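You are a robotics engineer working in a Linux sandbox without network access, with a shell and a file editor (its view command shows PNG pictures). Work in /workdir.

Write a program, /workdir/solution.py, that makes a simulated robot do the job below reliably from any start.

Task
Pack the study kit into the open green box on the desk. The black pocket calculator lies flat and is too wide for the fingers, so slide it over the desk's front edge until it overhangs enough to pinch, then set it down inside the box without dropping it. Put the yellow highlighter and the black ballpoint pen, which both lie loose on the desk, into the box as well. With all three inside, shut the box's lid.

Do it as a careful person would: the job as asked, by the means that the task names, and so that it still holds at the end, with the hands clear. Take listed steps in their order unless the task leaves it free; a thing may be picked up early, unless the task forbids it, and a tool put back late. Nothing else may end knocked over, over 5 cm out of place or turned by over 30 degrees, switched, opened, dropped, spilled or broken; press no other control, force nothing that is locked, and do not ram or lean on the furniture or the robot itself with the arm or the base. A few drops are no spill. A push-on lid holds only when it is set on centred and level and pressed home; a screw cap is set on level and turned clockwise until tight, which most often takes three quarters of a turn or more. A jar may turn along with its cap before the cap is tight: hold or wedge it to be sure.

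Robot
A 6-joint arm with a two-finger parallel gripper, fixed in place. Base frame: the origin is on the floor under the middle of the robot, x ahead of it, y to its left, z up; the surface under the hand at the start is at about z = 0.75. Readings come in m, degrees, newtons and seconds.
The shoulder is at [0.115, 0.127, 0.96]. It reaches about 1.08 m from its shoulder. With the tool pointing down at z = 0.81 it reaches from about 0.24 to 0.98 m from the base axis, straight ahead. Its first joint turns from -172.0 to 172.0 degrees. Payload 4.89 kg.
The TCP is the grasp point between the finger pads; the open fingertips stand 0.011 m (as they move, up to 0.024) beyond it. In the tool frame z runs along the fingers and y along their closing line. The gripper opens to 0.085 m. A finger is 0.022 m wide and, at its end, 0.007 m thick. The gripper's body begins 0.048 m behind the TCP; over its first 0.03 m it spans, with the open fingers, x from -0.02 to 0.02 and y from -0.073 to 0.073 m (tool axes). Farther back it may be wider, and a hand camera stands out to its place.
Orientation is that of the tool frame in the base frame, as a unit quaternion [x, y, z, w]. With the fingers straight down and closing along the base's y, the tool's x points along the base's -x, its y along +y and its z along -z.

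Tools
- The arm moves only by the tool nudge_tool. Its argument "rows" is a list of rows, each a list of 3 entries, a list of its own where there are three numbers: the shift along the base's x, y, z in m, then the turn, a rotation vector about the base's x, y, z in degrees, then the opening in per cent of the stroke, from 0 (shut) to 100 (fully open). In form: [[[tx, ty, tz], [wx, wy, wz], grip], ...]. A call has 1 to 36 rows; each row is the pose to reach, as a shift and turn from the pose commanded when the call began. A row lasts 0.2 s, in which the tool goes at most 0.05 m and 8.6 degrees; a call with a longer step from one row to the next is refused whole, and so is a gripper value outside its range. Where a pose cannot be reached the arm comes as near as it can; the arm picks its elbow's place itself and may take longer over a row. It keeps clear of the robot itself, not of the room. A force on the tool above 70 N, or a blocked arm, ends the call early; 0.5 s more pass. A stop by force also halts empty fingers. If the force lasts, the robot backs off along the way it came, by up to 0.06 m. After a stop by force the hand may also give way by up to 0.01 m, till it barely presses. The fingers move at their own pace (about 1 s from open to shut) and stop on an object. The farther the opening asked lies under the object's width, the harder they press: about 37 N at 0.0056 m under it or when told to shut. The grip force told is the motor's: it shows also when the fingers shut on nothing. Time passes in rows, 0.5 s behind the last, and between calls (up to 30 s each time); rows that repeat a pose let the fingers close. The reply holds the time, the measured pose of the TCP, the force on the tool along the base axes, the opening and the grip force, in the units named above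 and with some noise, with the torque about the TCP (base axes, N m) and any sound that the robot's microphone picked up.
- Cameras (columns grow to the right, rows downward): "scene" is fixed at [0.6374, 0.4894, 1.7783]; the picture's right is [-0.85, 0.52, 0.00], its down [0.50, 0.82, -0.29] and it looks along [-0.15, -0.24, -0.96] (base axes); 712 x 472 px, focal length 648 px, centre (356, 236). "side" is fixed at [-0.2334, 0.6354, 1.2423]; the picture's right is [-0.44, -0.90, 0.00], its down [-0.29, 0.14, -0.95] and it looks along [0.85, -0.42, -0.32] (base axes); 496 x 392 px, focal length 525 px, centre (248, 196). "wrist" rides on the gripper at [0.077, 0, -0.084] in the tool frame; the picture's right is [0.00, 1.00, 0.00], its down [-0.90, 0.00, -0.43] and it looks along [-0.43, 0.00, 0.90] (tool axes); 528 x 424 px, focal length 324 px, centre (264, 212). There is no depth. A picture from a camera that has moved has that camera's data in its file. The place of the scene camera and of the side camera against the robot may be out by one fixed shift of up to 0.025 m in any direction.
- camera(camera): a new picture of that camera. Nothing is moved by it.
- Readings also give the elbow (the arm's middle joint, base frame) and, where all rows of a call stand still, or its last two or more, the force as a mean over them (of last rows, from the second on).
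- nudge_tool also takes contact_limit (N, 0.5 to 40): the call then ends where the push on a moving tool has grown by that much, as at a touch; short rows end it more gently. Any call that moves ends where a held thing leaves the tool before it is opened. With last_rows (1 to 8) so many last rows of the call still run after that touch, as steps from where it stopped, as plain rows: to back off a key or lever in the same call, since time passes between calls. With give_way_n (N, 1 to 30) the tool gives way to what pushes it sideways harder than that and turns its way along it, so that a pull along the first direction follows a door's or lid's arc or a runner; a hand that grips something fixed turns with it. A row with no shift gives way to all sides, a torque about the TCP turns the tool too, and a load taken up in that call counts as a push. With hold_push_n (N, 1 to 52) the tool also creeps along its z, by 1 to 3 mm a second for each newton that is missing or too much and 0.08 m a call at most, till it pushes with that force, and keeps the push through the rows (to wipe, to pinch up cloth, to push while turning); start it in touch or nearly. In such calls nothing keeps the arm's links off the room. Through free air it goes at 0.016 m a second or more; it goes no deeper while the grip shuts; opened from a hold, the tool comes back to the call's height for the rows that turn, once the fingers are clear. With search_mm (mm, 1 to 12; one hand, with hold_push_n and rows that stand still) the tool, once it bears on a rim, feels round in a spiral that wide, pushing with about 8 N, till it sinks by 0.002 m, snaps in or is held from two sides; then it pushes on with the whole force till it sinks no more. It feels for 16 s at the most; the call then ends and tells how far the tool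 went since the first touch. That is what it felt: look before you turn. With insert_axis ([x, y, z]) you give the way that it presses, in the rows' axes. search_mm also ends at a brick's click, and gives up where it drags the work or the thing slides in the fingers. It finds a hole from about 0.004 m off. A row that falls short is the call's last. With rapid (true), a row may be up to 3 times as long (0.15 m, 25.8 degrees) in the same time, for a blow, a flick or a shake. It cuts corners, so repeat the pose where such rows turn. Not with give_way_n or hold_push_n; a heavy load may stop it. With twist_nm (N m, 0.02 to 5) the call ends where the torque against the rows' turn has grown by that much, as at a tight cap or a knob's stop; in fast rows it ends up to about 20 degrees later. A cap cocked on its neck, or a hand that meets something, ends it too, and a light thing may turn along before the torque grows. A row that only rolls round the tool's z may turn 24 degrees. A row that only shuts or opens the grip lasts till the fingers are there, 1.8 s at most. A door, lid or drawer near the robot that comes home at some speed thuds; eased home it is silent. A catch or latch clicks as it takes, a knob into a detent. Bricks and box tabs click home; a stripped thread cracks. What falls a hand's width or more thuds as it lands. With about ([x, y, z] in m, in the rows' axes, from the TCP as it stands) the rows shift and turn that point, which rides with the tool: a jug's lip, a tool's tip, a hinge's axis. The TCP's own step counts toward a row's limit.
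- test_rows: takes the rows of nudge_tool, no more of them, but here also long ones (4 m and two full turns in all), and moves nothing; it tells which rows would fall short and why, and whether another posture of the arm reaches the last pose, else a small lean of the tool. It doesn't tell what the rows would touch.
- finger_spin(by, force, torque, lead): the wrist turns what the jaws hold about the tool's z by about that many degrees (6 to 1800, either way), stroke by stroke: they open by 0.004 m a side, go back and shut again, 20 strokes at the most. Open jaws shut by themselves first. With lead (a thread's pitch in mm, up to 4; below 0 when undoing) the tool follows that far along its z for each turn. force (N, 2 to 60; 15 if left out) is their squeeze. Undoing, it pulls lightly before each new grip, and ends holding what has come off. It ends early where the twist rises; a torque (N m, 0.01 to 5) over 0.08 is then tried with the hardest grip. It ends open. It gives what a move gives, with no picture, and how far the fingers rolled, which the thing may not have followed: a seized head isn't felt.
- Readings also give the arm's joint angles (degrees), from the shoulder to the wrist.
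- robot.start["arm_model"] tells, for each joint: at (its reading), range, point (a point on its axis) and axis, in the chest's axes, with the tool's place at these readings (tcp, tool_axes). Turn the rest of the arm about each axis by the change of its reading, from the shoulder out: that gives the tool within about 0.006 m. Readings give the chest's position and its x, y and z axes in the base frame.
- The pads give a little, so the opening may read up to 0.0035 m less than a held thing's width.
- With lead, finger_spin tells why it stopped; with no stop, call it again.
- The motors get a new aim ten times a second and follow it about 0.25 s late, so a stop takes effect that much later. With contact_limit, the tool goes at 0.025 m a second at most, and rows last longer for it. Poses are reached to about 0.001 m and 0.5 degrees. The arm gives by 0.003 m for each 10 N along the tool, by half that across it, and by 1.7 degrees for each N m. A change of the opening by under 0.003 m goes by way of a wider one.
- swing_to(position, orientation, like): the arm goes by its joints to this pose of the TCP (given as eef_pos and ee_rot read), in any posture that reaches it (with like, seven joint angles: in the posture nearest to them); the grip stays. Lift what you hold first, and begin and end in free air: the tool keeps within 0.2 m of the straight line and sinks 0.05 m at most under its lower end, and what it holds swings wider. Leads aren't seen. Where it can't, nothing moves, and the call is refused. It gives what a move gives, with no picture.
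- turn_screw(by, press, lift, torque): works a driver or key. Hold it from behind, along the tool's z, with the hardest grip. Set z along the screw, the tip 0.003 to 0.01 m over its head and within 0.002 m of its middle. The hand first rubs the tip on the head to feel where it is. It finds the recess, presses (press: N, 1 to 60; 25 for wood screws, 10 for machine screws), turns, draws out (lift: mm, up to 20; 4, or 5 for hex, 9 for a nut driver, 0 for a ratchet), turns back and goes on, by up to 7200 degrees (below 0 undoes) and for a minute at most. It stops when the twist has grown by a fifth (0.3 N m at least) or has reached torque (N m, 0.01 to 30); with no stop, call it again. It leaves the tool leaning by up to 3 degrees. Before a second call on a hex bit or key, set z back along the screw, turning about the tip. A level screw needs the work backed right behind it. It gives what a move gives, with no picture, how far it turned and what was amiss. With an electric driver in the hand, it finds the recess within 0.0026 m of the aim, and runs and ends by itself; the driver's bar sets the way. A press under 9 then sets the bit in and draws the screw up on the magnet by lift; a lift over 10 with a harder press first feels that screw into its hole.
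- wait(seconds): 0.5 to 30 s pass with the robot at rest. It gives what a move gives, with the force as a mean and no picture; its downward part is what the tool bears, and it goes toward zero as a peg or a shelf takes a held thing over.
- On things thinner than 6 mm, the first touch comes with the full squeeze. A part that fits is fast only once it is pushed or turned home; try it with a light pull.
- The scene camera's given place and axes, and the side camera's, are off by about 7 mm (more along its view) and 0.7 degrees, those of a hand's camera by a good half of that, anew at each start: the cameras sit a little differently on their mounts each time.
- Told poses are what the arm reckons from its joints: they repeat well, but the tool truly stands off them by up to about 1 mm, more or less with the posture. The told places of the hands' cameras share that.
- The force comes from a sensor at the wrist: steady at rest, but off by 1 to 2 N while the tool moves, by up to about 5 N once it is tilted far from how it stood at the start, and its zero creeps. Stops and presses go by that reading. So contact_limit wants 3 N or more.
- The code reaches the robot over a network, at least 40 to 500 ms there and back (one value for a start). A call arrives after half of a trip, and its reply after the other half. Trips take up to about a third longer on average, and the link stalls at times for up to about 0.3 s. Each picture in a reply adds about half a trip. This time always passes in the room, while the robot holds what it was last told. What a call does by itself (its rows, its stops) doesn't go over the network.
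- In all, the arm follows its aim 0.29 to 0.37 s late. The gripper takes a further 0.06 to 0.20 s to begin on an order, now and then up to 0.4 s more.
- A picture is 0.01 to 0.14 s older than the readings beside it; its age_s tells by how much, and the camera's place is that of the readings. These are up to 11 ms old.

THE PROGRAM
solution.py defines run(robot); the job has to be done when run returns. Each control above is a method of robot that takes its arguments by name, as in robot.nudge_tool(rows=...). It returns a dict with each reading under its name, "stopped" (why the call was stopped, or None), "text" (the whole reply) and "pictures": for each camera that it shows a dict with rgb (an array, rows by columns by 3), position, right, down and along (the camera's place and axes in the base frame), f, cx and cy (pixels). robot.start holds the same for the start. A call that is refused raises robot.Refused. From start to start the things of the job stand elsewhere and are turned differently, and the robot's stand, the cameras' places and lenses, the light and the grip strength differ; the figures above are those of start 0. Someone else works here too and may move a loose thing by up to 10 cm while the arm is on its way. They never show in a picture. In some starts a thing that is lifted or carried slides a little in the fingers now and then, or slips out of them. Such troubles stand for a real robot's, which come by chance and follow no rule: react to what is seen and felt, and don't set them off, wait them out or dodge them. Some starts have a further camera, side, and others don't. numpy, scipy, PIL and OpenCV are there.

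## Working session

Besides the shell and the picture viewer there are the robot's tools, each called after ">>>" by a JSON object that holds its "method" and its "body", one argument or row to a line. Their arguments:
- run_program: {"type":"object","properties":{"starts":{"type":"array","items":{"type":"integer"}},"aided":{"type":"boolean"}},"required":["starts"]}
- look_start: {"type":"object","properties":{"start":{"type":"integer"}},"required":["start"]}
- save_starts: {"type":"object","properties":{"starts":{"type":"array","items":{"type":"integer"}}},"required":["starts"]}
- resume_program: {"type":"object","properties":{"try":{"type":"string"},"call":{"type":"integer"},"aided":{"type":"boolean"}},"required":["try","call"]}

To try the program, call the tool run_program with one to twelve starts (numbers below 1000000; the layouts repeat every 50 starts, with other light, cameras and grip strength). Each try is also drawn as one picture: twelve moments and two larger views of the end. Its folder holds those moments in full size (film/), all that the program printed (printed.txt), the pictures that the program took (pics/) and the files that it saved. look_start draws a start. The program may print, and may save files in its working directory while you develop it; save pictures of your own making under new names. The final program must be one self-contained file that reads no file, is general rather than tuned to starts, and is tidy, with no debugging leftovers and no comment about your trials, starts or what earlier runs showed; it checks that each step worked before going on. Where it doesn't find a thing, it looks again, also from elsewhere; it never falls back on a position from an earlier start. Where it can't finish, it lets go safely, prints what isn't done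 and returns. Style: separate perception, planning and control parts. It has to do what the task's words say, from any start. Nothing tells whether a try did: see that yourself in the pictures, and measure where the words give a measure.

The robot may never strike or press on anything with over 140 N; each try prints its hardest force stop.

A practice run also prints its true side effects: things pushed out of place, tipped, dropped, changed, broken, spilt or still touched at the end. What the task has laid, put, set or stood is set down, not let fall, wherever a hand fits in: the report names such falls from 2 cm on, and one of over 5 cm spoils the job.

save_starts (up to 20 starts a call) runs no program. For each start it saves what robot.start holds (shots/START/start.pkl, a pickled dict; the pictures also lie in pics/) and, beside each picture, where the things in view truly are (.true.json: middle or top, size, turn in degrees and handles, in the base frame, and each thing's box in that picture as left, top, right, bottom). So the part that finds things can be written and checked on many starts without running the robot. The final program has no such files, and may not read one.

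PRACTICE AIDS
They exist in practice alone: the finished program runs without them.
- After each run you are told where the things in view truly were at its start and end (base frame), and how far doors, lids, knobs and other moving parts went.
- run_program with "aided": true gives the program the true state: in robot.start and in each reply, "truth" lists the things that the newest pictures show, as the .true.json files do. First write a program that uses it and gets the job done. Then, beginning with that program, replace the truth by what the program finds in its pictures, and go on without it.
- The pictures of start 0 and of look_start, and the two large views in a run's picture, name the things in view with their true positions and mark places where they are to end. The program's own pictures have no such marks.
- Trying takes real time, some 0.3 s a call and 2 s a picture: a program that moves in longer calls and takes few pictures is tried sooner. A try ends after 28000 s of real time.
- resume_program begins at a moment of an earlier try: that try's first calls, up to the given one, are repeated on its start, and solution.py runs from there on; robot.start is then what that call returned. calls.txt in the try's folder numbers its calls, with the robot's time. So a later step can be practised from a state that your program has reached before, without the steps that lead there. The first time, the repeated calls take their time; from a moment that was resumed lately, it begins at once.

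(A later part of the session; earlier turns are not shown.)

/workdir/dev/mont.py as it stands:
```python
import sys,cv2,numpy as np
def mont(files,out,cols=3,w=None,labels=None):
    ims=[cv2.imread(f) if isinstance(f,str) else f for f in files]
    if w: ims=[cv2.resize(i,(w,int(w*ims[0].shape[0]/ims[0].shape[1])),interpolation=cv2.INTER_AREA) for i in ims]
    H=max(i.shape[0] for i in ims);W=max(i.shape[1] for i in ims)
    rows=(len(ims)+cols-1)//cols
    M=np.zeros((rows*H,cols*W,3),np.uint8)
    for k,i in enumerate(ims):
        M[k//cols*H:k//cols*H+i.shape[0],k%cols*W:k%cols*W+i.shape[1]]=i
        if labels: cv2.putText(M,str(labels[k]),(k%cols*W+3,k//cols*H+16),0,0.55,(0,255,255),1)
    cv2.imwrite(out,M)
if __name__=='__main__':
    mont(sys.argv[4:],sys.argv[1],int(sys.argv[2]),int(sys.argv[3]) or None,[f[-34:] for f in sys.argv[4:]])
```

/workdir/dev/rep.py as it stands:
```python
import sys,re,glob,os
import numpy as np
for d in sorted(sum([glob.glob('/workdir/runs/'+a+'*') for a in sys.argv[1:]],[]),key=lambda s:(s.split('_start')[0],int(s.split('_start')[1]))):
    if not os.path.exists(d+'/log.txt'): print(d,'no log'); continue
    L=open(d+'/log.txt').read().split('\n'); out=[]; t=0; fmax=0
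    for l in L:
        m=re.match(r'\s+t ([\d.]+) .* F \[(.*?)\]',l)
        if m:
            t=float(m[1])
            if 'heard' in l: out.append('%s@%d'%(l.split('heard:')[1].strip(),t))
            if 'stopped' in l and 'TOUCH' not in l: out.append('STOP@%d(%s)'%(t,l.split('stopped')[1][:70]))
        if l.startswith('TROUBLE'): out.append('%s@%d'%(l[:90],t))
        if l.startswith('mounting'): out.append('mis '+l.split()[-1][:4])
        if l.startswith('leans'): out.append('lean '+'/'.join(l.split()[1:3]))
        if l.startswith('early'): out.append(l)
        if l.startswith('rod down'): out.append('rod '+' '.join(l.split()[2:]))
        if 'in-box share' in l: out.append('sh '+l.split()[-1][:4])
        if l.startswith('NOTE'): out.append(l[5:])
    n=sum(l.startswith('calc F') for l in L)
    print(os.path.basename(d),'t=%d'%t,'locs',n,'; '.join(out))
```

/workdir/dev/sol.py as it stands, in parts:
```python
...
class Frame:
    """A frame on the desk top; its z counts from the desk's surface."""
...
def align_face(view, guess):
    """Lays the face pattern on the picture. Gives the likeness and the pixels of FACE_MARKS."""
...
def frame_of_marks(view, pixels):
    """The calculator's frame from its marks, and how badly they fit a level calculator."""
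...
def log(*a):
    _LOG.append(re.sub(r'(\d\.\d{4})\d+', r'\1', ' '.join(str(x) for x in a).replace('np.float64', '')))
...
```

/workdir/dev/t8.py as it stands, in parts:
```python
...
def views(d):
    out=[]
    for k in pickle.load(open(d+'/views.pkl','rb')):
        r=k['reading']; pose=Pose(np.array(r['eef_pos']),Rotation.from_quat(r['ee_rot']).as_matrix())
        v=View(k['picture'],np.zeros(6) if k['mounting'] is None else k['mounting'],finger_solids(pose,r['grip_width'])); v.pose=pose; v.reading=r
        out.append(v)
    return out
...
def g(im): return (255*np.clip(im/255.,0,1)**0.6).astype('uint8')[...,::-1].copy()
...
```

>>> {"method": "run_program", "body": {
  "starts": [1000,2002,3005,4006,5009,6010,7011,8013,9014,10015,20017,30018]
}}

```text
start 1000: the program ran to its end; ended at 318 s after 119 calls; force stops 0; side effects: none; picture: runs/016_start1000/film.png
truly, at the start (base frame, m): calculator middle [0.543, 0.22, 0.756], turned 43.0 degrees; keepsake box top [0.555, 0.453, 0.753], turned 180.0 degrees; highlighter middle [0.595, 0.053, 0.757], turned -90.0 degrees; keepsake box middle [0.555, 0.453, 0.788], turned -90.0 degrees; ballpoint pen middle [0.602, -0.097, 0.754], turned -90.0 degrees; keepsake box lid middle [0.656, 0.453, 0.896], turned to 105.0 degrees (shut 0.0, open 105.0)
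truly, at the end (base frame, m): calculator middle [0.582, 0.454, 0.76], turned 1.0 degrees; highlighter middle [0.587, 0.448, 0.773], turned 1.0 degrees; keepsake box middle [0.557, 0.453, 0.788], turned -90.0 degrees; ballpoint pen middle [0.559, 0.449, 0.77], turned 1.0 degrees; keepsake box lid middle [0.557, 0.453, 0.833], turned to -0.0 degrees (shut 0.0, open 105.0); lid middle [0.716, 0.655, 0.923], turned -90.0 degrees; lamp head middle [0.81, 0.596, 1.206], turned to 0.0 degrees (shut 0.0, open 60.0); water bottle middle [0.716, 0.655, 0.839], turned -90.0 degrees; enter key middle [0.792, 0.532, 0.774], slid to -0.0 (shut 0.0, open 0.003); laptop middle [0.81, 0.258, 0.821], turned -90.0 degrees; flask middle [0.718, 0.745, 0.841], turned -90.0 degrees; laptop stand middle [0.805, 0.258, 0.797], turned -90.0 degrees; laptop lid middle [0.932, 0.258, 0.991], turned to 114.0 degrees (shut 0.0, open 114.0)
truly, parts that move: keepsake box lid turns from 0 (shut) to 105 (open) degrees: 105 at the start, -0 to 105 on the way, -0 at the end; lamp head turns from 0 (shut) to 60 (open) degrees: 0 at the start, 0 to 0 on the way, 0 at the end; laptop lid turns from 0 (shut) to 114 (open) degrees: 114 at the start, 114 to 114 on the way, 114 at the end; laptop power button slides from 0 (shut) to 2 (open) mm: -0 at the start, -0 to -0 on the way, -0 at the end; enter key slides from 0 (shut) to 3 (open) mm: -0 at the start, -0 to -0 on the way, -0 at the end; left mouse button slides from 0 (shut) to 1 (open) mm: -0 at the start, -0 to -0 on the way, -0 at the end; space key slides from 0 (shut) to 3 (open) mm: -0 at the start, -0 to -0 on the way, -0 at the end; desk drawer slides from 0 (shut) to 320 (open) mm: 0 at the start, 0 to 0 on the way, 0 at the end
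The calculator, the highlighter and the pen are in the box, and its lid is shut.

start 2002: the program ran to its end; ended at 239 s after 108 calls; force stops 0; side effects: none; picture: runs/016_start2002/film.png
truly, at the start (base frame, m): calculator middle [0.538, 0.212, 0.756], turned -2.0 degrees; keepsake box top [0.555, 0.453, 0.753], turned 180.0 degrees; highlighter middle [0.595, 0.053, 0.757], turned -90.0 degrees; keepsake box middle [0.555, 0.453, 0.788], turned -90.0 degrees; ballpoint pen middle [0.602, -0.097, 0.754], turned -90.0 degrees; keepsake box lid middle [0.656, 0.453, 0.896], turned to 105.0 degrees (shut 0.0, open 105.0)
truly, at the end (base frame, m): calculator middle [0.582, 0.454, 0.76], turned 1.0 degrees; highlighter middle [0.589, 0.45, 0.773], turned 1.0 degrees; keepsake box middle [0.558, 0.453, 0.788], turned -90.0 degrees; ballpoint pen middle [0.561, 0.452, 0.77], turned 0.0 degrees; keepsake box lid middle [0.558, 0.453, 0.833], turned to -0.0 degrees (shut 0.0, open 105.0); lamp head middle [0.81, 0.596, 1.206], turned to 0.0 degrees (shut 0.0, open 60.0); water bottle middle [0.716, 0.655, 0.839], turned -90.0 degrees; enter key middle [0.792, 0.532, 0.774], slid to -0.0 (shut 0.0, open 0.003); laptop middle [0.811, 0.258, 0.821], turned -90.0 degrees; flask middle [0.718, 0.745, 0.841], turned -90.0 degrees; laptop stand middle [0.805, 0.258, 0.797], turned -90.0 degrees; laptop lid middle [0.932, 0.258, 0.991], turned to 114.0 degrees (shut 0.0, open 114.0)
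truly, parts that move: keepsake box lid turns from 0 (shut) to 105 (open) degrees: 105 at the start, -0 to 105 on the way, -0 at the end; lamp head turns from 0 (shut) to 60 (open) degrees: 0 at the start, 0 to 0 on the way, 0 at the end; laptop lid turns from 0 (shut) to 114 (open) degrees: 114 at the start, 114 to 114 on the way, 114 at the end; laptop power button slides from 0 (shut) to 2 (open) mm: -0 at the start, -0 to -0 on the way, -0 at the end; enter key slides from 0 (shut) to 3 (open) mm: -0 at the start, -0 to -0 on the way, -0 at the end; left mouse button slides from 0 (shut) to 1 (open) mm: -0 at the start, -0 to -0 on the way, -0 at the end; space key slides from 0 (shut) to 3 (open) mm: -0 at the start, -0 to -0 on the way, -0 at the end; desk drawer slides from 0 (shut) to 320 (open) mm: 0 at the start, 0 to 0 on the way, 0 at the end
The calculator, the highlighter and the pen are in the box, and its lid is shut.

start 3005: the program ran to its end; ended at 299 s after 134 calls; force stops 0; side effects: none; picture: runs/016_start3005/film.png
truly, at the start (base frame, m): calculator middle [0.589, 0.199, 0.756], turned 85.0 degrees; keepsake box top [0.605, 0.453, 0.753], turned 180.0 degrees; highlighter middle [0.645, 0.053, 0.757], turned -90.0 degrees; keepsake box middle [0.605, 0.453, 0.788], turned -90.0 degrees; ballpoint pen middle [0.653, -0.097, 0.754], turned -90.0 degrees; keepsake box lid middle [0.706, 0.453, 0.896], turned to 105.0 degrees (shut 0.0, open 105.0)
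truly, at the end (base frame, m): calculator middle [0.632, 0.453, 0.76], turned 2.0 degrees; highlighter middle [0.638, 0.45, 0.773], turned 1.0 degrees; keepsake box middle [0.608, 0.453, 0.788], turned -90.0 degrees; ballpoint pen middle [0.61, 0.451, 0.77], turned 1.0 degrees; keepsake box lid middle [0.608, 0.453, 0.833], turned to -0.0 degrees (shut 0.0, open 105.0); lid middle [0.766, 0.655, 0.923], turned -90.0 degrees; lamp head middle [0.86, 0.596, 1.206], turned to 0.0 degrees (shut 0.0, open 60.0); water bottle middle [0.766, 0.655, 0.839], turned -90.0 degrees; lid middle [0.768, 0.745, 0.92], turned -90.0 degrees; enter key middle [0.842, 0.532, 0.774], slid to -0.0 (shut 0.0, open 0.003); snack pouch middle [0.608, 0.837, 1.128], turned 0.0 degrees; glue bottle middle [0.52, 0.835, 1.108], turned 0.0 degrees; lid middle [0.52, 0.835, 1.161], turned 0.0 degrees; laptop middle [0.86, 0.258, 0.821], turned -90.0 degrees; flask middle [0.768, 0.745, 0.841], turned -90.0 degrees; laptop stand middle [0.855, 0.258, 0.797], turned -90.0 degrees
truly, parts that move: keepsake box lid turns from 0 (shut) to 105 (open) degrees: 105 at the start, -0 to 105 on the way, -0 at the end; lamp head turns from 0 (shut) to 60 (open) degrees: 0 at the start, 0 to 0 on the way, 0 at the end; laptop lid turns from 0 (shut) to 114 (open) degrees: 114 at the start, 114 to 114 on the way, 114 at the end; laptop power button slides from 0 (shut) to 2 (open) mm: -0 at the start, -0 to -0 on the way, -0 at the end; left mouse button slides from 0 (shut) to 1 (open) mm: -0 at the start, -0 to -0 on the way, -0 at the end; enter key slides from 0 (shut) to 3 (open) mm: -0 at the start, -0 to -0 on the way, -0 at the end; lamp button slides from 0 (shut) to 2 (open) mm: -0 at the start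, -0 to -0 on the way, -0 at the end; desk drawer slides from 0 (shut) to 320 (open) mm: 0 at the start, 0 to 0 on the way, 0 at the end
Trouble: the fingers missed the middle of the pen.
The calculator, the highlighter and the pen are in the box, and its lid is shut.

start 4006: the program ran to its end; ended at 289 s after 119 calls; force stops 0; side effects: none; picture: runs/016_start4006/film.png
truly, at the start (base frame, m): calculator middle [0.544, 0.217, 0.756], turned -140.0 degrees; keepsake box top [0.555, 0.453, 0.753], turned 180.0 degrees; highlighter middle [0.595, 0.053, 0.757], turned -90.0 degrees; keepsake box middle [0.555, 0.453, 0.788], turned -90.0 degrees; ballpoint pen middle [0.602, -0.097, 0.754], turned -90.0 degrees; keepsake box lid middle [0.656, 0.453, 0.896], turned to 105.0 degrees (shut 0.0, open 105.0); left mouse button middle [0.786, -0.132, 0.783], slid to -0.0 (shut 0.0, open 0.001); fan rotor middle [0.474, -0.372, 0.838], turned to -0.0 degrees (shut 0.0, open 360.0); computer mouse middle [0.765, -0.15, 0.771], turned -76.0 degrees
truly, at the end (base frame, m): calculator middle [0.582, 0.456, 0.76], turned -179.0 degrees; highlighter middle [0.587, 0.451, 0.773], turned 1.0 degrees; keepsake box middle [0.557, 0.453, 0.788], turned -90.0 degrees; ballpoint pen middle [0.559, 0.453, 0.77], turned 0.0 degrees; keepsake box lid middle [0.557, 0.453, 0.833], turned to -0.0 degrees (shut 0.0, open 105.0); lid middle [0.716, 0.655, 0.923], turned -90.0 degrees; lamp head middle [0.81, 0.596, 1.206], turned to 0.0 degrees (shut 0.0, open 60.0); water bottle middle [0.716, 0.655, 0.839], turned -90.0 degrees; lid middle [0.718, 0.745, 0.92], turned -90.0 degrees; enter key middle [0.792, 0.532, 0.774], slid to -0.0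 (shut 0.0, open 0.003); laptop middle [0.81, 0.258, 0.821], turned -90.0 degrees; flask middle [0.718, 0.745, 0.841], turned -90.0 degrees; laptop stand middle [0.805, 0.258, 0.797], turned -90.0 degrees; laptop lid middle [0.932, 0.258, 0.991], turned to 114.0 degrees (shut 0.0, open 114.0)
truly, parts that move: keepsake box lid turns from 0 (shut) to 105 (open) degrees: 105 at the start, -0 to 105 on the way, -0 at the end; left mouse button slides from 0 (shut) to 1 (open) mm: -0 at the start, -0 to -0 on the way, -0 at the end; fan rotor turns from 0 (shut) to 360 (open) degrees: -0 at the start, -0 to -0 on the way, -0 at the end; lamp head turns from 0 (shut) to 60 (open) degrees: 0 at the start, 0 to 0 on the way, 0 at the end; laptop lid turns from 0 (shut) to 114 (open) degrees: 114 at the start, 114 to 114 on the way, 114 at the end; laptop power button slides from 0 (shut) to 2 (open) mm: -0 at the start, -0 to -0 on the way, -0 at the end; enter key slides from 0 (shut) to 3 (open) mm: -0 at the start, -0 to -0 on the way, -0 at the end; lamp button slides from 0 (shut) to 2 (open) mm: -0 at the start, -0 to -0 on the way, -0 at the end
The calculator, the highlighter and the pen are in the box, and its lid is shut.

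start 5009: the program ran to its end; ended at 269 s after 120 calls; force stops 0; side effects: none; picture: runs/016_start5009/film.png
truly, at the start (base frame, m): calculator middle [0.592, 0.192, 0.756], turned 113.0 degrees; keepsake box top [0.594, 0.47, 0.753], turned -177.0 degrees; highlighter middle [0.645, 0.053, 0.757], turned -90.0 degrees; keepsake box middle [0.594, 0.47, 0.788], turned -87.0 degrees; ballpoint pen middle [0.652, -0.097, 0.754], turned -90.0 degrees; keepsake box lid middle [0.695, 0.476, 0.896], turned to 105.0 degrees (shut 0.0, open 105.0)
truly, at the end (base frame, m): calculator middle [0.622, 0.473, 0.76], turned -177.0 degrees; highlighter middle [0.626, 0.468, 0.773], turned 3.0 degrees; keepsake box middle [0.595, 0.47, 0.788], turned -87.0 degrees; ballpoint pen middle [0.597, 0.467, 0.77], turned 3.0 degrees; keepsake box lid middle [0.595, 0.47, 0.833], turned to -0.0 degrees (shut 0.0, open 105.0); lid middle [0.766, 0.655, 0.923], turned -90.0 degrees; lamp head middle [0.86, 0.595, 1.206], turned to 0.0 degrees (shut 0.0, open 60.0); water bottle middle [0.766, 0.655, 0.839], turned -90.0 degrees; lid middle [0.768, 0.745, 0.92], turned -90.0 degrees; enter key middle [0.842, 0.532, 0.774], slid to -0.0 (shut 0.0, open 0.003); flask middle [0.768, 0.745, 0.841], turned -90.0 degrees; laptop middle [0.861, 0.258, 0.821], turned -90.0 degrees; laptop stand middle [0.855, 0.258, 0.797], turned -90.0 degrees; short pen pot middle [0.815, 0.855, 1.113], turned -90.0 degrees
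truly, parts that move: keepsake box lid turns from 0 (shut) to 105 (open) degrees: 105 at the start, -0 to 105 on the way, -0 at the end; lamp head turns from 0 (shut) to 60 (open) degrees: 0 at the start, 0 to 0 on the way, 0 at the end; laptop lid turns from 0 (shut) to 114 (open) degrees: 114 at the start, 114 to 114 on the way, 114 at the end; laptop power button slides from 0 (shut) to 2 (open) mm: -0 at the start, -0 to -0 on the way, -0 at the end; enter key slides from 0 (shut) to 3 (open) mm: -0 at the start, -0 to -0 on the way, -0 at the end; left mouse button slides from 0 (shut) to 1 (open) mm: -0 at the start, -0 to -0 on the way, -0 at the end; lamp button slides from 0 (shut) to 2 (open) mm: -0 at the start, -0 to -0 on the way, -0 at the end; desk drawer slides from 0 (shut) to 320 (open) mm: 0 at the start, 0 to 0 on the way, 0 at the end
The calculator, the highlighter and the pen are in the box, and its lid is shut.

start 6010: the program ran to its end; ended at 269 s after 119 calls; force stops 0; side effects: none; picture: runs/016_start6010/film.png
truly, at the start (base frame, m): calculator middle [0.586, 0.171, 0.756], turned -10.0 degrees; keepsake box top [0.605, 0.403, 0.753], turned 180.0 degrees; highlighter middle [0.645, 0.003, 0.757], turned -90.0 degrees; keepsake box middle [0.605, 0.403, 0.788], turned -90.0 degrees; ballpoint pen middle [0.652, -0.147, 0.754], turned -90.0 degrees; keepsake box lid middle [0.706, 0.403, 0.896], turned to 105.0 degrees (shut 0.0, open 105.0)
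truly, at the end (base frame, m): calculator middle [0.63, 0.402, 0.76], turned 0.0 degrees; highlighter middle [0.638, 0.399, 0.773], turned -1.0 degrees; keepsake box middle [0.606, 0.403, 0.788], turned -90.0 degrees; ballpoint pen middle [0.61, 0.401, 0.77], turned 0.0 degrees; keepsake box lid middle [0.606, 0.403, 0.833], turned to -0.0 degrees (shut 0.0, open 105.0); lamp head middle [0.86, 0.545, 1.206], turned to 0.0 degrees (shut 0.0, open 60.0); water bottle middle [0.766, 0.605, 0.839], turned -90.0 degrees; lid middle [0.768, 0.695, 0.92], turned -90.0 degrees; enter key middle [0.842, 0.482, 0.774], slid to -0.0 (shut 0.0, open 0.003); snack pouch middle [0.608, 0.787, 1.128], turned 0.0 degrees; glue bottle middle [0.52, 0.785, 1.108], turned 0.0 degrees; laptop middle [0.861, 0.208, 0.821], turned -90.0 degrees; lid middle [0.52, 0.785, 1.161], turned 0.0 degrees; flask middle [0.768, 0.695, 0.841], turned -90.0 degrees; laptop stand middle [0.855, 0.208, 0.797], turned -90.0 degrees; laptop lid middle [0.982, 0.208, 0.991], turned to 114.0 degrees (shut 0.0, open 114.0)
truly, parts that move: keepsake box lid turns from 0 (shut) to 105 (open) degrees: 105 at the start, -0 to 105 on the way, -0 at the end; lamp head turns from 0 (shut) to 60 (open) degrees: 0 at the start, 0 to 0 on the way, 0 at the end; laptop lid turns from 0 (shut) to 114 (open) degrees: 114 at the start, 114 to 114 on the way, 114 at the end; laptop power button slides from 0 (shut) to 2 (open) mm: -0 at the start, -0 to -0 on the way, -0 at the end; enter key slides from 0 (shut) to 3 (open) mm: -0 at the start, -0 to -0 on the way, -0 at the end; left mouse button slides from 0 (shut) to 1 (open) mm: -0 at the start, -0 to -0 on the way, -0 at the end; desk drawer slides from 0 (shut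) to 320 (open) mm: 0 at the start, 0 to 0 on the way, 0 at the end; phone stand plate turns from 0 (shut) to 50 (open) degrees: -0 at the start, -0 to -0 on the way, -0 at the end
The calculator, the highlighter and the pen are in the box, and its lid is shut.

start 7011: the program ran to its end; ended at 268 s after 120 calls; force stops 0; side effects: none; picture: runs/016_start7011/film.png
truly, at the start (base frame, m): calculator middle [0.567, 0.186, 0.756], turned 111.0 degrees; keepsake box top [0.605, 0.453, 0.753], turned 180.0 degrees; highlighter middle [0.645, 0.053, 0.757], turned -90.0 degrees; keepsake box middle [0.605, 0.453, 0.788], turned -90.0 degrees; ballpoint pen middle [0.653, -0.097, 0.754], turned -90.0 degrees; keepsake box lid middle [0.706, 0.453, 0.896], turned to 105.0 degrees (shut 0.0, open 105.0)
truly, at the end (base frame, m): calculator middle [0.632, 0.453, 0.76], turned 180.0 degrees; highlighter middle [0.638, 0.448, 0.773], turned 0.0 degrees; keepsake box middle [0.607, 0.453, 0.788], turned -90.0 degrees; ballpoint pen middle [0.61, 0.449, 0.77], turned 0.0 degrees; keepsake box lid middle [0.607, 0.453, 0.833], turned to -0.0 degrees (shut 0.0, open 105.0); lid middle [0.766, 0.655, 0.923], turned -90.0 degrees; water bottle middle [0.766, 0.655, 0.839], turned -90.0 degrees; lid middle [0.768, 0.745, 0.92], turned -90.0 degrees; enter key middle [0.842, 0.532, 0.774], slid to -0.0 (shut 0.0, open 0.003); laptop middle [0.86, 0.258, 0.821], turned -90.0 degrees; flask middle [0.768, 0.745, 0.841], turned -90.0 degrees; laptop stand middle [0.855, 0.258, 0.797], turned -90.0 degrees; laptop lid middle [0.982, 0.258, 0.991], turned to 114.0 degrees (shut 0.0, open 114.0)
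truly, parts that move: keepsake box lid turns from 0 (shut) to 105 (open) degrees: 105 at the start, -0 to 105 on the way, -0 at the end; laptop lid turns from 0 (shut) to 114 (open) degrees: 114 at the start, 114 to 114 on the way, 114 at the end; laptop power button slides from 0 (shut) to 2 (open) mm: -0 at the start, -0 to -0 on the way, -0 at the end; left mouse button slides from 0 (shut) to 1 (open) mm: -0 at the start, -0 to -0 on the way, -0 at the end; enter key slides from 0 (shut) to 3 (open) mm: -0 at the start, -0 to -0 on the way, -0 at the end; lamp button slides from 0 (shut) to 2 (open) mm: -0 at the start, -0 to -0 on the way, -0 at the end; space key slides from 0 (shut) to 3 (open) mm: -0 at the start, -0 to -0 on the way, -0 at the end; desk drawer slides from 0 (shut) to 320 (open) mm: 0 at the start, 0 to 0 on the way, 0 at the end
The calculator, the highlighter and the pen are in the box, and its lid is shut.

start 8013: the program ran to its end; ended at 285 s after 121 calls; force stops 0; side effects: none; picture: runs/016_start8013/film.png
truly, at the start (base frame, m): calculator middle [0.621, 0.27, 0.756], turned -169.0 degrees; keepsake box top [0.655, 0.503, 0.753], turned 180.0 degrees; highlighter middle [0.695, 0.103, 0.757], turned -90.0 degrees; keepsake box middle [0.655, 0.503, 0.788], turned -90.0 degrees; ballpoint pen middle [0.702, -0.047, 0.754], turned -90.0 degrees; keepsake box lid middle [0.756, 0.503, 0.896], turned to 105.0 degrees (shut 0.0, open 105.0)
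truly, at the end (base frame, m): calculator middle [0.683, 0.503, 0.76], turned 179.0 degrees; highlighter middle [0.688, 0.499, 0.773], turned -3.0 degrees; keepsake box middle [0.657, 0.503, 0.788], turned -90.0 degrees; ballpoint pen middle [0.66, 0.501, 0.77], turned 0.0 degrees; keepsake box lid middle [0.657, 0.503, 0.833], turned to -0.0 degrees (shut 0.0, open 105.0); lid middle [0.816, 0.705, 0.923], turned -90.0 degrees; lamp head middle [0.91, 0.645, 1.206], turned to 0.0 degrees (shut 0.0, open 60.0); water bottle middle [0.816, 0.705, 0.839], turned -90.0 degrees; lid middle [0.818, 0.795, 0.92], turned -90.0 degrees; enter key middle [0.892, 0.582, 0.774], slid to -0.0 (shut 0.0, open 0.003); laptop middle [0.911, 0.308, 0.821], turned -90.0 degrees; flask middle [0.818, 0.795, 0.841], turned -90.0 degrees; laptop stand middle [0.905, 0.308, 0.797], turned -90.0 degrees; laptop lid middle [1.032, 0.308, 0.991], turned to 114.0 degrees (shut 0.0, open 114.0)
truly, parts that move: keepsake box lid turns from 0 (shut) to 105 (open) degrees: 105 at the start, -0 to 105 on the way, -0 at the end; lamp head turns from 0 (shut) to 60 (open) degrees: 0 at the start, 0 to 0 on the way, 0 at the end; laptop lid turns from 0 (shut) to 114 (open) degrees: 114 at the start, 114 to 114 on the way, 114 at the end; laptop power button slides from 0 (shut) to 2 (open) mm: -0 at the start, -0 to -0 on the way, -0 at the end; enter key slides from 0 (shut) to 3 (open) mm: -0 at the start, -0 to -0 on the way, -0 at the end; left mouse button slides from 0 (shut) to 1 (open) mm: -0 at the start, -0 to -0 on the way, -0 at the end; lamp button slides from 0 (shut) to 2 (open) mm: -0 at the start, -0 to -0 on the way, -0 at the end; desk drawer slides from 0 (shut) to 320 (open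) mm: 0 at the start, 0 to 0 on the way, 0 at the end
The calculator, the highlighter and the pen are in the box, and its lid is shut.

start 9014: the program ran to its end; ended at 293 s after 127 calls; force stops 0; side effects: none; picture: runs/016_start9014/film.png
truly, at the start (base frame, m): calculator middle [0.631, 0.193, 0.756], turned -47.0 degrees; keepsake box top [0.655, 0.453, 0.753], turned 180.0 degrees; highlighter middle [0.695, 0.053, 0.757], turned -90.0 degrees; keepsake box middle [0.655, 0.453, 0.788], turned -90.0 degrees; ballpoint pen middle [0.703, -0.097, 0.754], turned -90.0 degrees; keepsake box lid middle [0.756, 0.453, 0.896], turned to 105.0 degrees (shut 0.0, open 105.0)
truly, at the end (base frame, m): calculator middle [0.681, 0.454, 0.76], turned 0.0 degrees; highlighter middle [0.687, 0.449, 0.773], turned 0.0 degrees; keepsake box middle [0.657, 0.453, 0.788], turned -90.0 degrees; ballpoint pen middle [0.66, 0.451, 0.77], turned 0.0 degrees; keepsake box lid middle [0.657, 0.453, 0.833], turned to -0.0 degrees (shut 0.0, open 105.0); lid middle [0.816, 0.655, 0.923], turned -90.0 degrees; lamp head middle [0.91, 0.596, 1.206], turned to 0.0 degrees (shut 0.0, open 60.0); water bottle middle [0.816, 0.655, 0.839], turned -90.0 degrees; lid middle [0.818, 0.745, 0.92], turned -90.0 degrees; enter key middle [0.892, 0.532, 0.774], slid to -0.0 (shut 0.0, open 0.003); laptop middle [0.91, 0.258, 0.821], turned -90.0 degrees; flask middle [0.818, 0.745, 0.841], turned -90.0 degrees; laptop stand middle [0.905, 0.258, 0.797], turned -90.0 degrees; laptop lid middle [1.032, 0.258, 0.991], turned to 114.0 degrees (shut 0.0, open 114.0)
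truly, parts that move: keepsake box lid turns from 0 (shut) to 105 (open) degrees: 105 at the start, -0 to 105 on the way, -0 at the end; lamp head turns from 0 (shut) to 60 (open) degrees: 0 at the start, 0 to 0 on the way, 0 at the end; laptop lid turns from 0 (shut) to 114 (open) degrees: 114 at the start, 114 to 114 on the way, 114 at the end; laptop power button slides from 0 (shut) to 2 (open) mm: -0 at the start, -0 to -0 on the way, -0 at the end; enter key slides from 0 (shut) to 3 (open) mm: -0 at the start, -0 to -0 on the way, -0 at the end; left mouse button slides from 0 (shut) to 1 (open) mm: -0 at the start, -0 to -0 on the way, -0 at the end; lamp button slides from 0 (shut) to 2 (open) mm: -0 at the start, -0 to -0 on the way, -0 at the end; desk drawer slides from 0 (shut) to 320 (open) mm: 0 at the start, 0 to 0 on the way, 0 at the end
The calculator, the highlighter and the pen are in the box, and its lid is shut.

start 10015: the program ran to its end; ended at 278 s after 120 calls; force stops 0; side effects: none; picture: runs/016_start10015/film.png
truly, at the start (base frame, m): calculator middle [0.564, 0.213, 0.756], turned -158.0 degrees; keepsake box top [0.605, 0.453, 0.753], turned 180.0 degrees; highlighter middle [0.645, 0.053, 0.757], turned -90.0 degrees; keepsake box middle [0.605, 0.453, 0.788], turned -90.0 degrees; ballpoint pen middle [0.653, -0.097, 0.754], turned -90.0 degrees; keepsake box lid middle [0.706, 0.453, 0.896], turned to 105.0 degrees (shut 0.0, open 105.0); fan rotor middle [0.524, -0.372, 0.838], turned to -0.0 degrees (shut 0.0, open 360.0); desk fan middle [0.527, -0.372, 0.809], turned -90.0 degrees; left mouse button middle [0.836, -0.132, 0.783], slid to -0.0 (shut 0.0, open 0.001)
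truly, at the end (base frame, m): calculator middle [0.631, 0.454, 0.76], turned -180.0 degrees; highlighter middle [0.639, 0.448, 0.773], turned 0.0 degrees; keepsake box middle [0.607, 0.453, 0.788], turned -90.0 degrees; ballpoint pen middle [0.61, 0.45, 0.77], turned 0.0 degrees; keepsake box lid middle [0.607, 0.453, 0.833], turned to -0.0 degrees (shut 0.0, open 105.0); lamp head middle [0.86, 0.596, 1.206], turned to 0.0 degrees (shut 0.0, open 60.0); water bottle middle [0.766, 0.655, 0.839], turned -90.0 degrees; lid middle [0.768, 0.745, 0.92], turned -90.0 degrees; enter key middle [0.842, 0.532, 0.774], slid to -0.0 (shut 0.0, open 0.003); snack pouch middle [0.608, 0.837, 1.128], turned 0.0 degrees; glue bottle middle [0.52, 0.835, 1.108], turned 0.0 degrees; lid middle [0.52, 0.835, 1.161], turned 0.0 degrees; laptop middle [0.86, 0.258, 0.821], turned -90.0 degrees; flask middle [0.768, 0.745, 0.841], turned -90.0 degrees; laptop stand middle [0.855, 0.258, 0.797], turned -90.0 degrees; laptop lid middle [0.982, 0.258, 0.991], turned to 114.0 degrees (shut 0.0, open 114.0)
truly, parts that move: keepsake box lid turns from 0 (shut) to 105 (open) degrees: 105 at the start, -0 to 105 on the way, -0 at the end; fan rotor turns from 0 (shut) to 360 (open) degrees: -0 at the start, -0 to -0 on the way, -0 at the end; left mouse button slides from 0 (shut) to 1 (open) mm: -0 at the start, -0 to -0 on the way, -0 at the end; lamp head turns from 0 (shut) to 60 (open) degrees: 0 at the start, 0 to 0 on the way, 0 at the end; laptop lid turns from 0 (shut) to 114 (open) degrees: 114 at the start, 114 to 114 on the way, 114 at the end; enter key slides from 0 (shut) to 3 (open) mm: -0 at the start, -0 to -0 on the way, -0 at the end; laptop power button slides from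 0 (shut) to 2 (open) mm: -0 at the start, -0 to -0 on the way, -0 at the end; lamp button slides from 0 (shut) to 2 (open) mm: -0 at the start, -0 to -0 on the way, -0 at the end
The calculator, the highlighter and the pen are in the box, and its lid is shut.

start 20017: the program ran to its end; ended at 277 s after 119 calls; force stops 0; side effects: none; picture: runs/016_start20017/film.png
truly, at the start (base frame, m): calculator middle [0.592, 0.17, 0.756], turned -21.0 degrees; keepsake box top [0.59, 0.383, 0.753], turned 177.0 degrees; highlighter middle [0.645, 0.003, 0.757], turned -90.0 degrees; keepsake box middle [0.59, 0.383, 0.788], turned -93.0 degrees; ballpoint pen middle [0.652, -0.147, 0.754], turned -90.0 degrees; keepsake box lid middle [0.691, 0.378, 0.896], turned to 105.0 degrees (shut 0.0, open 105.0)
truly, at the end (base frame, m): calculator middle [0.616, 0.38, 0.76], turned -3.0 degrees; highlighter middle [0.622, 0.377, 0.773], turned -3.0 degrees; keepsake box middle [0.592, 0.383, 0.788], turned -93.0 degrees; ballpoint pen middle [0.594, 0.379, 0.77], turned -2.0 degrees; keepsake box lid middle [0.592, 0.383, 0.833], turned to -0.0 degrees (shut 0.0, open 105.0); lid middle [0.766, 0.605, 0.923], turned -90.0 degrees; lamp head middle [0.86, 0.545, 1.206], turned to 0.0 degrees (shut 0.0, open 60.0); water bottle middle [0.766, 0.605, 0.839], turned -90.0 degrees; lid middle [0.768, 0.695, 0.92], turned -90.0 degrees; enter key middle [0.842, 0.482, 0.774], slid to -0.0 (shut 0.0, open 0.003); laptop middle [0.86, 0.208, 0.821], turned -90.0 degrees; snack pouch middle [0.608, 0.787, 1.128], turned 0.0 degrees; glue bottle middle [0.52, 0.785, 1.108], turned 0.0 degrees; lid middle [0.52, 0.785, 1.161], turned 0.0 degrees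; flask middle [0.768, 0.695, 0.841], turned -90.0 degrees; laptop stand middle [0.855, 0.208, 0.797], turned -90.0 degrees
truly, parts that move: keepsake box lid turns from 0 (shut) to 105 (open) degrees: 105 at the start, -0 to 105 on the way, -0 at the end; lamp head turns from 0 (shut) to 60 (open) degrees: 0 at the start, 0 to 0 on the way, 0 at the end; laptop lid turns from 0 (shut) to 114 (open) degrees: 114 at the start, 114 to 114 on the way, 114 at the end; laptop power button slides from 0 (shut) to 2 (open) mm: -0 at the start, -0 to -0 on the way, -0 at the end; enter key slides from 0 (shut) to 3 (open) mm: -0 at the start, -0 to -0 on the way, -0 at the end; left mouse button slides from 0 (shut) to 1 (open) mm: -0 at the start, -0 to -0 on the way, -0 at the end; desk drawer slides from 0 (shut) to 320 (open) mm: 0 at the start, 0 to 0 on the way, 0 at the end; phone stand plate turns from 0 (shut) to 50 (open) degrees: -0 at the start, -0 to -0 on the way, -0 at the end
The calculator, the highlighter and the pen are in the box, and its lid is shut.

start 30018: the program ran to its end; ended at 278 s after 119 calls; force stops 0; side effects: none; picture: runs/016_start30018/film.png
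truly, at the start (base frame, m): calculator middle [0.532, 0.186, 0.756], turned -31.0 degrees; keepsake box top [0.555, 0.453, 0.753], turned 180.0 degrees; highlighter middle [0.595, 0.053, 0.757], turned -90.0 degrees; keepsake box middle [0.555, 0.453, 0.788], turned -90.0 degrees; ballpoint pen middle [0.602, -0.097, 0.754], turned -90.0 degrees; keepsake box lid middle [0.656, 0.453, 0.896], turned to 105.0 degrees (shut 0.0, open 105.0); lid middle [0.47, 0.835, 1.161], turned 0.0 degrees; glue bottle middle [0.47, 0.835, 1.108], turned 0.0 degrees
truly, at the end (base frame, m): calculator middle [0.582, 0.452, 0.76], turned 1.0 degrees; highlighter middle [0.589, 0.45, 0.773], turned 1.0 degrees; keepsake box middle [0.557, 0.453, 0.788], turned -90.0 degrees; ballpoint pen middle [0.559, 0.451, 0.77], turned 0.0 degrees; keepsake box lid middle [0.557, 0.453, 0.833], turned to -0.0 degrees (shut 0.0, open 105.0); lid middle [0.716, 0.655, 0.923], turned -90.0 degrees; lamp head middle [0.81, 0.596, 1.206], turned to 0.0 degrees (shut 0.0, open 60.0); water bottle middle [0.716, 0.655, 0.839], turned -90.0 degrees; lid middle [0.718, 0.745, 0.92], turned -90.0 degrees; enter key middle [0.792, 0.532, 0.774], slid to -0.0 (shut 0.0, open 0.003); snack pouch middle [0.558, 0.837, 1.128], turned 0.0 degrees; glue bottle middle [0.47, 0.835, 1.108], turned 0.0 degrees; lid middle [0.47, 0.835, 1.161], turned 0.0 degrees; laptop middle [0.811, 0.258, 0.821], turned -90.0 degrees; flask middle [0.718, 0.745, 0.841], turned -90.0 degrees; laptop stand middle [0.805, 0.258, 0.797], turned -90.0 degrees
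truly, parts that move: keepsake box lid turns from 0 (shut) to 105 (open) degrees: 105 at the start, -0 to 105 on the way, -0 at the end; lamp head turns from 0 (shut) to 60 (open) degrees: 0 at the start, 0 to 0 on the way, 0 at the end; laptop lid turns from 0 (shut) to 114 (open) degrees: 114 at the start, 114 to 114 on the way, 114 at the end; laptop power button slides from 0 (shut) to 2 (open) mm: -0 at the start, -0 to -0 on the way, -0 at the end; enter key slides from 0 (shut) to 3 (open) mm: -0 at the start, -0 to -0 on the way, -0 at the end; left mouse button slides from 0 (shut) to 1 (open) mm: -0 at the start, -0 to -0 on the way, -0 at the end; space key slides from 0 (shut) to 3 (open) mm: -0 at the start, -0 to -0 on the way, -0 at the end; desk drawer slides from 0 (shut) to 320 (open) mm: 0 at the start, 0 to 0 on the way, 0 at the end
The calculator, the highlighter and the pen are in the box, and its lid is shut.
```

```bash
cd /workdir && python3 dev/rep.py 016; n=$(grep -n "TROUBLE" runs/016_start3005/log.txt | cut -d: -f1); sed -n "$((n-16)),$((n+12))p" runs/016_start3005/log.txt | cut -c1-170; cd dev; python3 - <<'EOF'
from t8 import *
d='/workdir/runs/016_start3005'
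V=views(d); L=open(d+'/log.txt').read().split('\n')
i=[k for k,l in enumerate(L) if l.startswith('TROUBLE')][0]
p=[int(l.split()[1]) for l in L[:i] if l.startswith('  pic')][-1]
mont([g(V[k].rgb) for k in range(p-2,p+4)],'m1.png',3,440)
EOF
```

```text
016_start1000 t=316 locs 3 mis 0.21; press -0.3 0.7/0.5 [0.66 0.96]; press -0.5 0.7/0.7 [0.64 0.94]; lean 0.0/0.0; early 0.0024; touch -1.1; mid 1.00/0.00; rod 0.0191 -16.0; sh 0.99; touch -0.5; mid 1.00/0.00; rod 0.0164 0.0; sh 0.96; thud@302
016_start2002 t=239 locs 2 mis 0.15; press -0.8 0.9/0.6 [0.66 0.96]; lean 0.0/0.0; early 0.0011; touch -1.4; mid 1.00/0.00; rod 0.0185 -16.0; sh 0.99; touch -0.9; mid 1.00/0.00; rod 0.0159 0.0; sh 0.89; thud@226
016_start3005 t=298 locs 3 mis 0.12; press -0.9 1.4/0.2 [0.54 0.94]; press -0.9 0.3/0.6 [0.61 0.96]; lean 0.0/12.0; early 0.0014; touch -1.7; mid 1.00/0.00; rod 0.0183 -16.0; sh 0.99; touch -1.3; mid 1.00/1.00; TROUBLE the fingers missed the middle of the pen@217; touch -1.0; mid 1.00/0.00; rod 0.0160 0.0; sh 0.93; thud@285
016_start4006 t=288 locs 3 mis 0.19; press 0.5 0.7/-0.4 [0.68 0.96]; press 0.1 1.1/-0.3 [0.64 0.96]; lean 0.0/0.0; early 0.0017; touch -0.6; mid 1.00/0.00; rod 0.0193 -16.0; sh 0.99; touch -0.3; mid 1.00/0.00; rod 0.0172 0.0; sh 0.96; thud@275
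016_start5009 t=268 locs 3 mis 0.22; press -0.2 0.8/-0.6 [0.43 0.88]; press 0.1 0.3/-0.4 [0.61 0.96]; lean 0.0/12.0; early 0.0026; touch -0.8; mid 1.00/0.00; rod 0.0195 -16.0; sh 0.99; touch -0.3; mid 1.00/0.00; rod 0.0170 0.0; sh 0.99; thud@256
016_start6010 t=268 locs 3 mis 0.17; press -1.1 0.4/0.7 [0.65 0.96]; press -0.8 0.6/0.5 [0.65 0.96]; lean 0.0/0.0; early 0.0003; touch -1.5; mid 1.00/0.00; rod 0.0185 -16.0; sh 0.99; touch -1.2; mid 1.00/0.00; rod 0.0159 0.0; sh 0.91; thud@255
016_start7011 t=267 locs 3 mis 0.17; press -0.6 3.0/-0.6 [0.72 0.   0.04]; press -0.6 0.6/-0.4 [0.65 0.96]; lean 0.0/12.0; early 0.0011; touch -1.2; mid 1.00/0.00; rod 0.0187 -16.0; sh 0.99; touch -1.0; mid 1.00/0.00; rod 0.0162 0.0; sh 0.94; thud@255
016_start8013 t=284 locs 3 mis 0.19; press -0.6 0.1/-0.5 [0.58 0.96]; press -0.4 0.6/-0.4 [0.59 0.96]; lean 0.0/24.0; early 0.0017; touch -1.1; mid 1.00/0.00; rod 0.0189 -16.0; sh 1.0; touch -0.8; mid 1.00/0.00; rod 0.0163 0.0; sh 0.94; thud@270
016_start9014 t=292 locs 4 mis 0.15; press -0.7 None [0.45 0.63]; press -0.7 0.8/0.4 [0.49 0.92]; press -0.5 0.9/0.5 [0.58 0.95]; lean 0.0/12.0; early 0.0016; touch -1.2; mid 1.00/0.00; rod 0.0187 -16.0; sh 0.99; touch -0.6; mid 1.00/0.00; rod 0.0164 0.0; sh 0.96; thud@279
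016_start10015 t=277 locs 3 mis 0.20; press -0.3 0.4/-0.4 [0.62 0.97]; press -0.3 1.3/-0.3 [0.62 0.97]; lean 0.0/12.0; early 0.0016; touch -1.0; mid 1.00/0.00; rod 0.0191 -16.0; sh 1.0; touch -0.6; mid 1.00/0.00; rod 0.0164 0.0; sh 0.96; thud@264
016_start20017 t=276 locs 3 mis 0.17; press -0.8 0.9/0.6 [0.6  0.94]; press -0.7 0.7/0.7 [0.6  0.95]; lean 0.0/0.0; early 0.0013; touch -1.3; mid 1.00/0.00; rod 0.0185 -16.0; sh 0.99; touch -0.9; mid 1.00/0.00; rod 0.0159 0.0; sh 0.98; thud@263
016_start30018 t=277 locs 3 mis 0.13; press -0.4 0.8/0.6 [0.61 0.94]; press -0.5 0.9/0.6 [0.64 0.95]; lean 0.0/0.0; early 0.0023; touch -1.1; mid 1.00/0.00; rod 0.0191 -16.0; sh 0.99; touch -0.5; mid 1.00/0.00; rod 0.0167 0.0; sh 0.95; thud@264
box Box(frame=Frame(x=(0.6071), y=(0.4520), yaw=(0.4225)), lid=(105.1172))
    t 201.9 18 [0.5879, -0.0504, 1.1492] F [-0.1, 0.3, -0.4] w 0.0852 0.1 q [-20, 3, 0, 86, 89, 90, -20] 
  pic 25
pen Frame(x=(0.6556), y=(-0.0968), yaw=(0.3013))
    t 206.1 13 [0.6558, -0.0969, 0.8737] F [0.0, 0.4, -0.3] w 0.0504 0.1 q [-22, 24, 0, 102, 126, 90, -22] 
    t 208.3 7 [0.6554, -0.0969, 0.8249] F [0.4, 0.0, -0.2] w 0.0504 0.1 q [-22, 28, 0, 105, 133, 90, -22] 
  pic 26
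  close Frame(x=(0.6531), y=(-0.0972), yaw=(0.7128))
    t 210.5 6 [0.6532, -0.0964, 0.7926] F [0.0, 0.0, -0.1] w 0.0264 0.0 q [-22, 31, 0, 106, 137, 90, -23] 
    t 212.4 6 [0.653, -0.0973, 0.7773] F [0.3, 0.3, -0.2] w 0.0264 0.6 q [-22, 33, 0, 106, 139, 90, -23] 
    t 214.7 8 [0.653, -0.0975, 0.7732] F [0.4, -0.1, 0.2] w 0.0264 0.1 q [-22, 33, 0, 107, 140, 90, -23] stopped in row 8: TOUCH
NOTE touch -1.3
    t 215.6 1 [0.653, -0.0975, 0.7744] F [0.3, -0.2, -0.2] w 0.0264 0.1 q [-22, 33, 0, 107, 140, 90, -23] 
    t 217.5 3 [0.653, -0.0975, 0.7745] F [-0.2, -0.1, 0.3] w 0.0096 43.8 q [-22, 33, 0, 106, 140, 90, -23] 
  pic 27
NOTE mid 1.00/1.00
TROUBLE the fingers missed the middle of the pen
    t 219.7 3 [0.6531, -0.0975, 0.7745] F [-0.1, 0.1, 0.0] w 0.03 0.0 q [-22, 33, 0, 106, 140, 90, -23] 
    t 221.6 6 [0.653, -0.0976, 0.8189] F [0.6, 0.0, -0.8] w 0.03 0.0 q [-22, 29, 0, 105, 134, 90, -23] 
    t 224.9 13 [0.6527, -0.0973, 1.0401] F [0.2, 0.4, -0.2] w 0.03 0.0 q [-22, 14, 0, 89, 103, 90, -23] 
    t 227.5 9 [0.5876, -0.0497, 1.1485] F [-0.2, -0.1, -0.5] w 0.0848 0.0 q [-20, 3, 0, 86, 89, 90, -20] 
  pic 28
pen Frame(x=(0.5819), y=(-0.0945), yaw=(-3.3092))
    t 231.8 12 [0.5817, -0.095, 0.8749] F [0.2, 0.2, -0.2] w 0.05 0.0 q [-25, 16, 0, 115, 130, 90, -22] 
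    t 234.0 7 [0.5825, -0.0943, 0.8245] F [0.3, 0.0, -0.2] w 0.05 0.1 q [-25, 21, 0, 117, 138, 90, -22] 
  pic 29
  close Frame(x=(0.5792), y=(-0.0932), yaw=(-1.4194))
    t 236.2 6 [0.5785, -0.0935, 0.7929] F [-0.2, -0.4, -0.4] w 0.026 0.0 q [-25, 24, 0, 119, 144, 90, -23] 
    t 238.2 6 [0.5799, -0.0932, 0.7773] F [0.0, -0.3, -0.2] w 0.026 0.1 q [-25, 26, 0, 119, 145, 90, -23] 
```

View /workdir/dev/m1.png

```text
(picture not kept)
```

```bash
cd /workdir/dev; cat > t15.py <<'EOF'
from t8 import *
def touches(d):
    V=views(d); L=open(d+'/log.txt').read().split('\n'); out=[]
    for a,b in zip(L,L[1:]):
        if b.startswith('calc Frame'):
            n=[float(x) for x in re.findall(r'=\(?(-?[\d.e-]+)\)?',b)]; near=Frame(*n[:3]); edge=Frame(*n[3:6])
        if b.startswith('highlighter') or b.startswith('NOTE dropped'): break
        if a.startswith('  pic') and b.startswith('  close'): out.append((V[int(a.split()[1])],near,edge))
    return out
if __name__=='__main__':
    ims=[]
    for s,k in ((7011,0),(9014,0),(9014,1),(5009,0)):
        v,near,edge=touches('/workdir/runs/016_start%d'%s)[k]
        l,m=align_face(v,near); print(s,near,l,m is not None and frame_of_marks(v,m))
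        ims.append(g(v.rgb))
    mont(ims,'m1.png',2)
EOF
python3 t15.py
```

```text
7011 Frame(x=0.567, y=0.1852, yaw=110.7683) 0.0 False
9014 Frame(x=0.6311, y=0.1935, yaw=-47.0174) 0.0 False
9014 Frame(x=0.7073, y=0.2453, yaw=-46.0848) 0.9241055499355322 (Frame(x=np.float64(0.7072627519722436), y=np.float64(0.24457579420329406), yaw=-45.65981941322847), 0.0005563919128998913)
5009 Frame(x=0.5906, y=0.191, yaw=112.9493) 0.8838347584089842 (Frame(x=np.float64(0.5911314524037495), y=np.float64(0.19164154801640737), yaw=112.37045009329236), 0.0009459705939141999)
```

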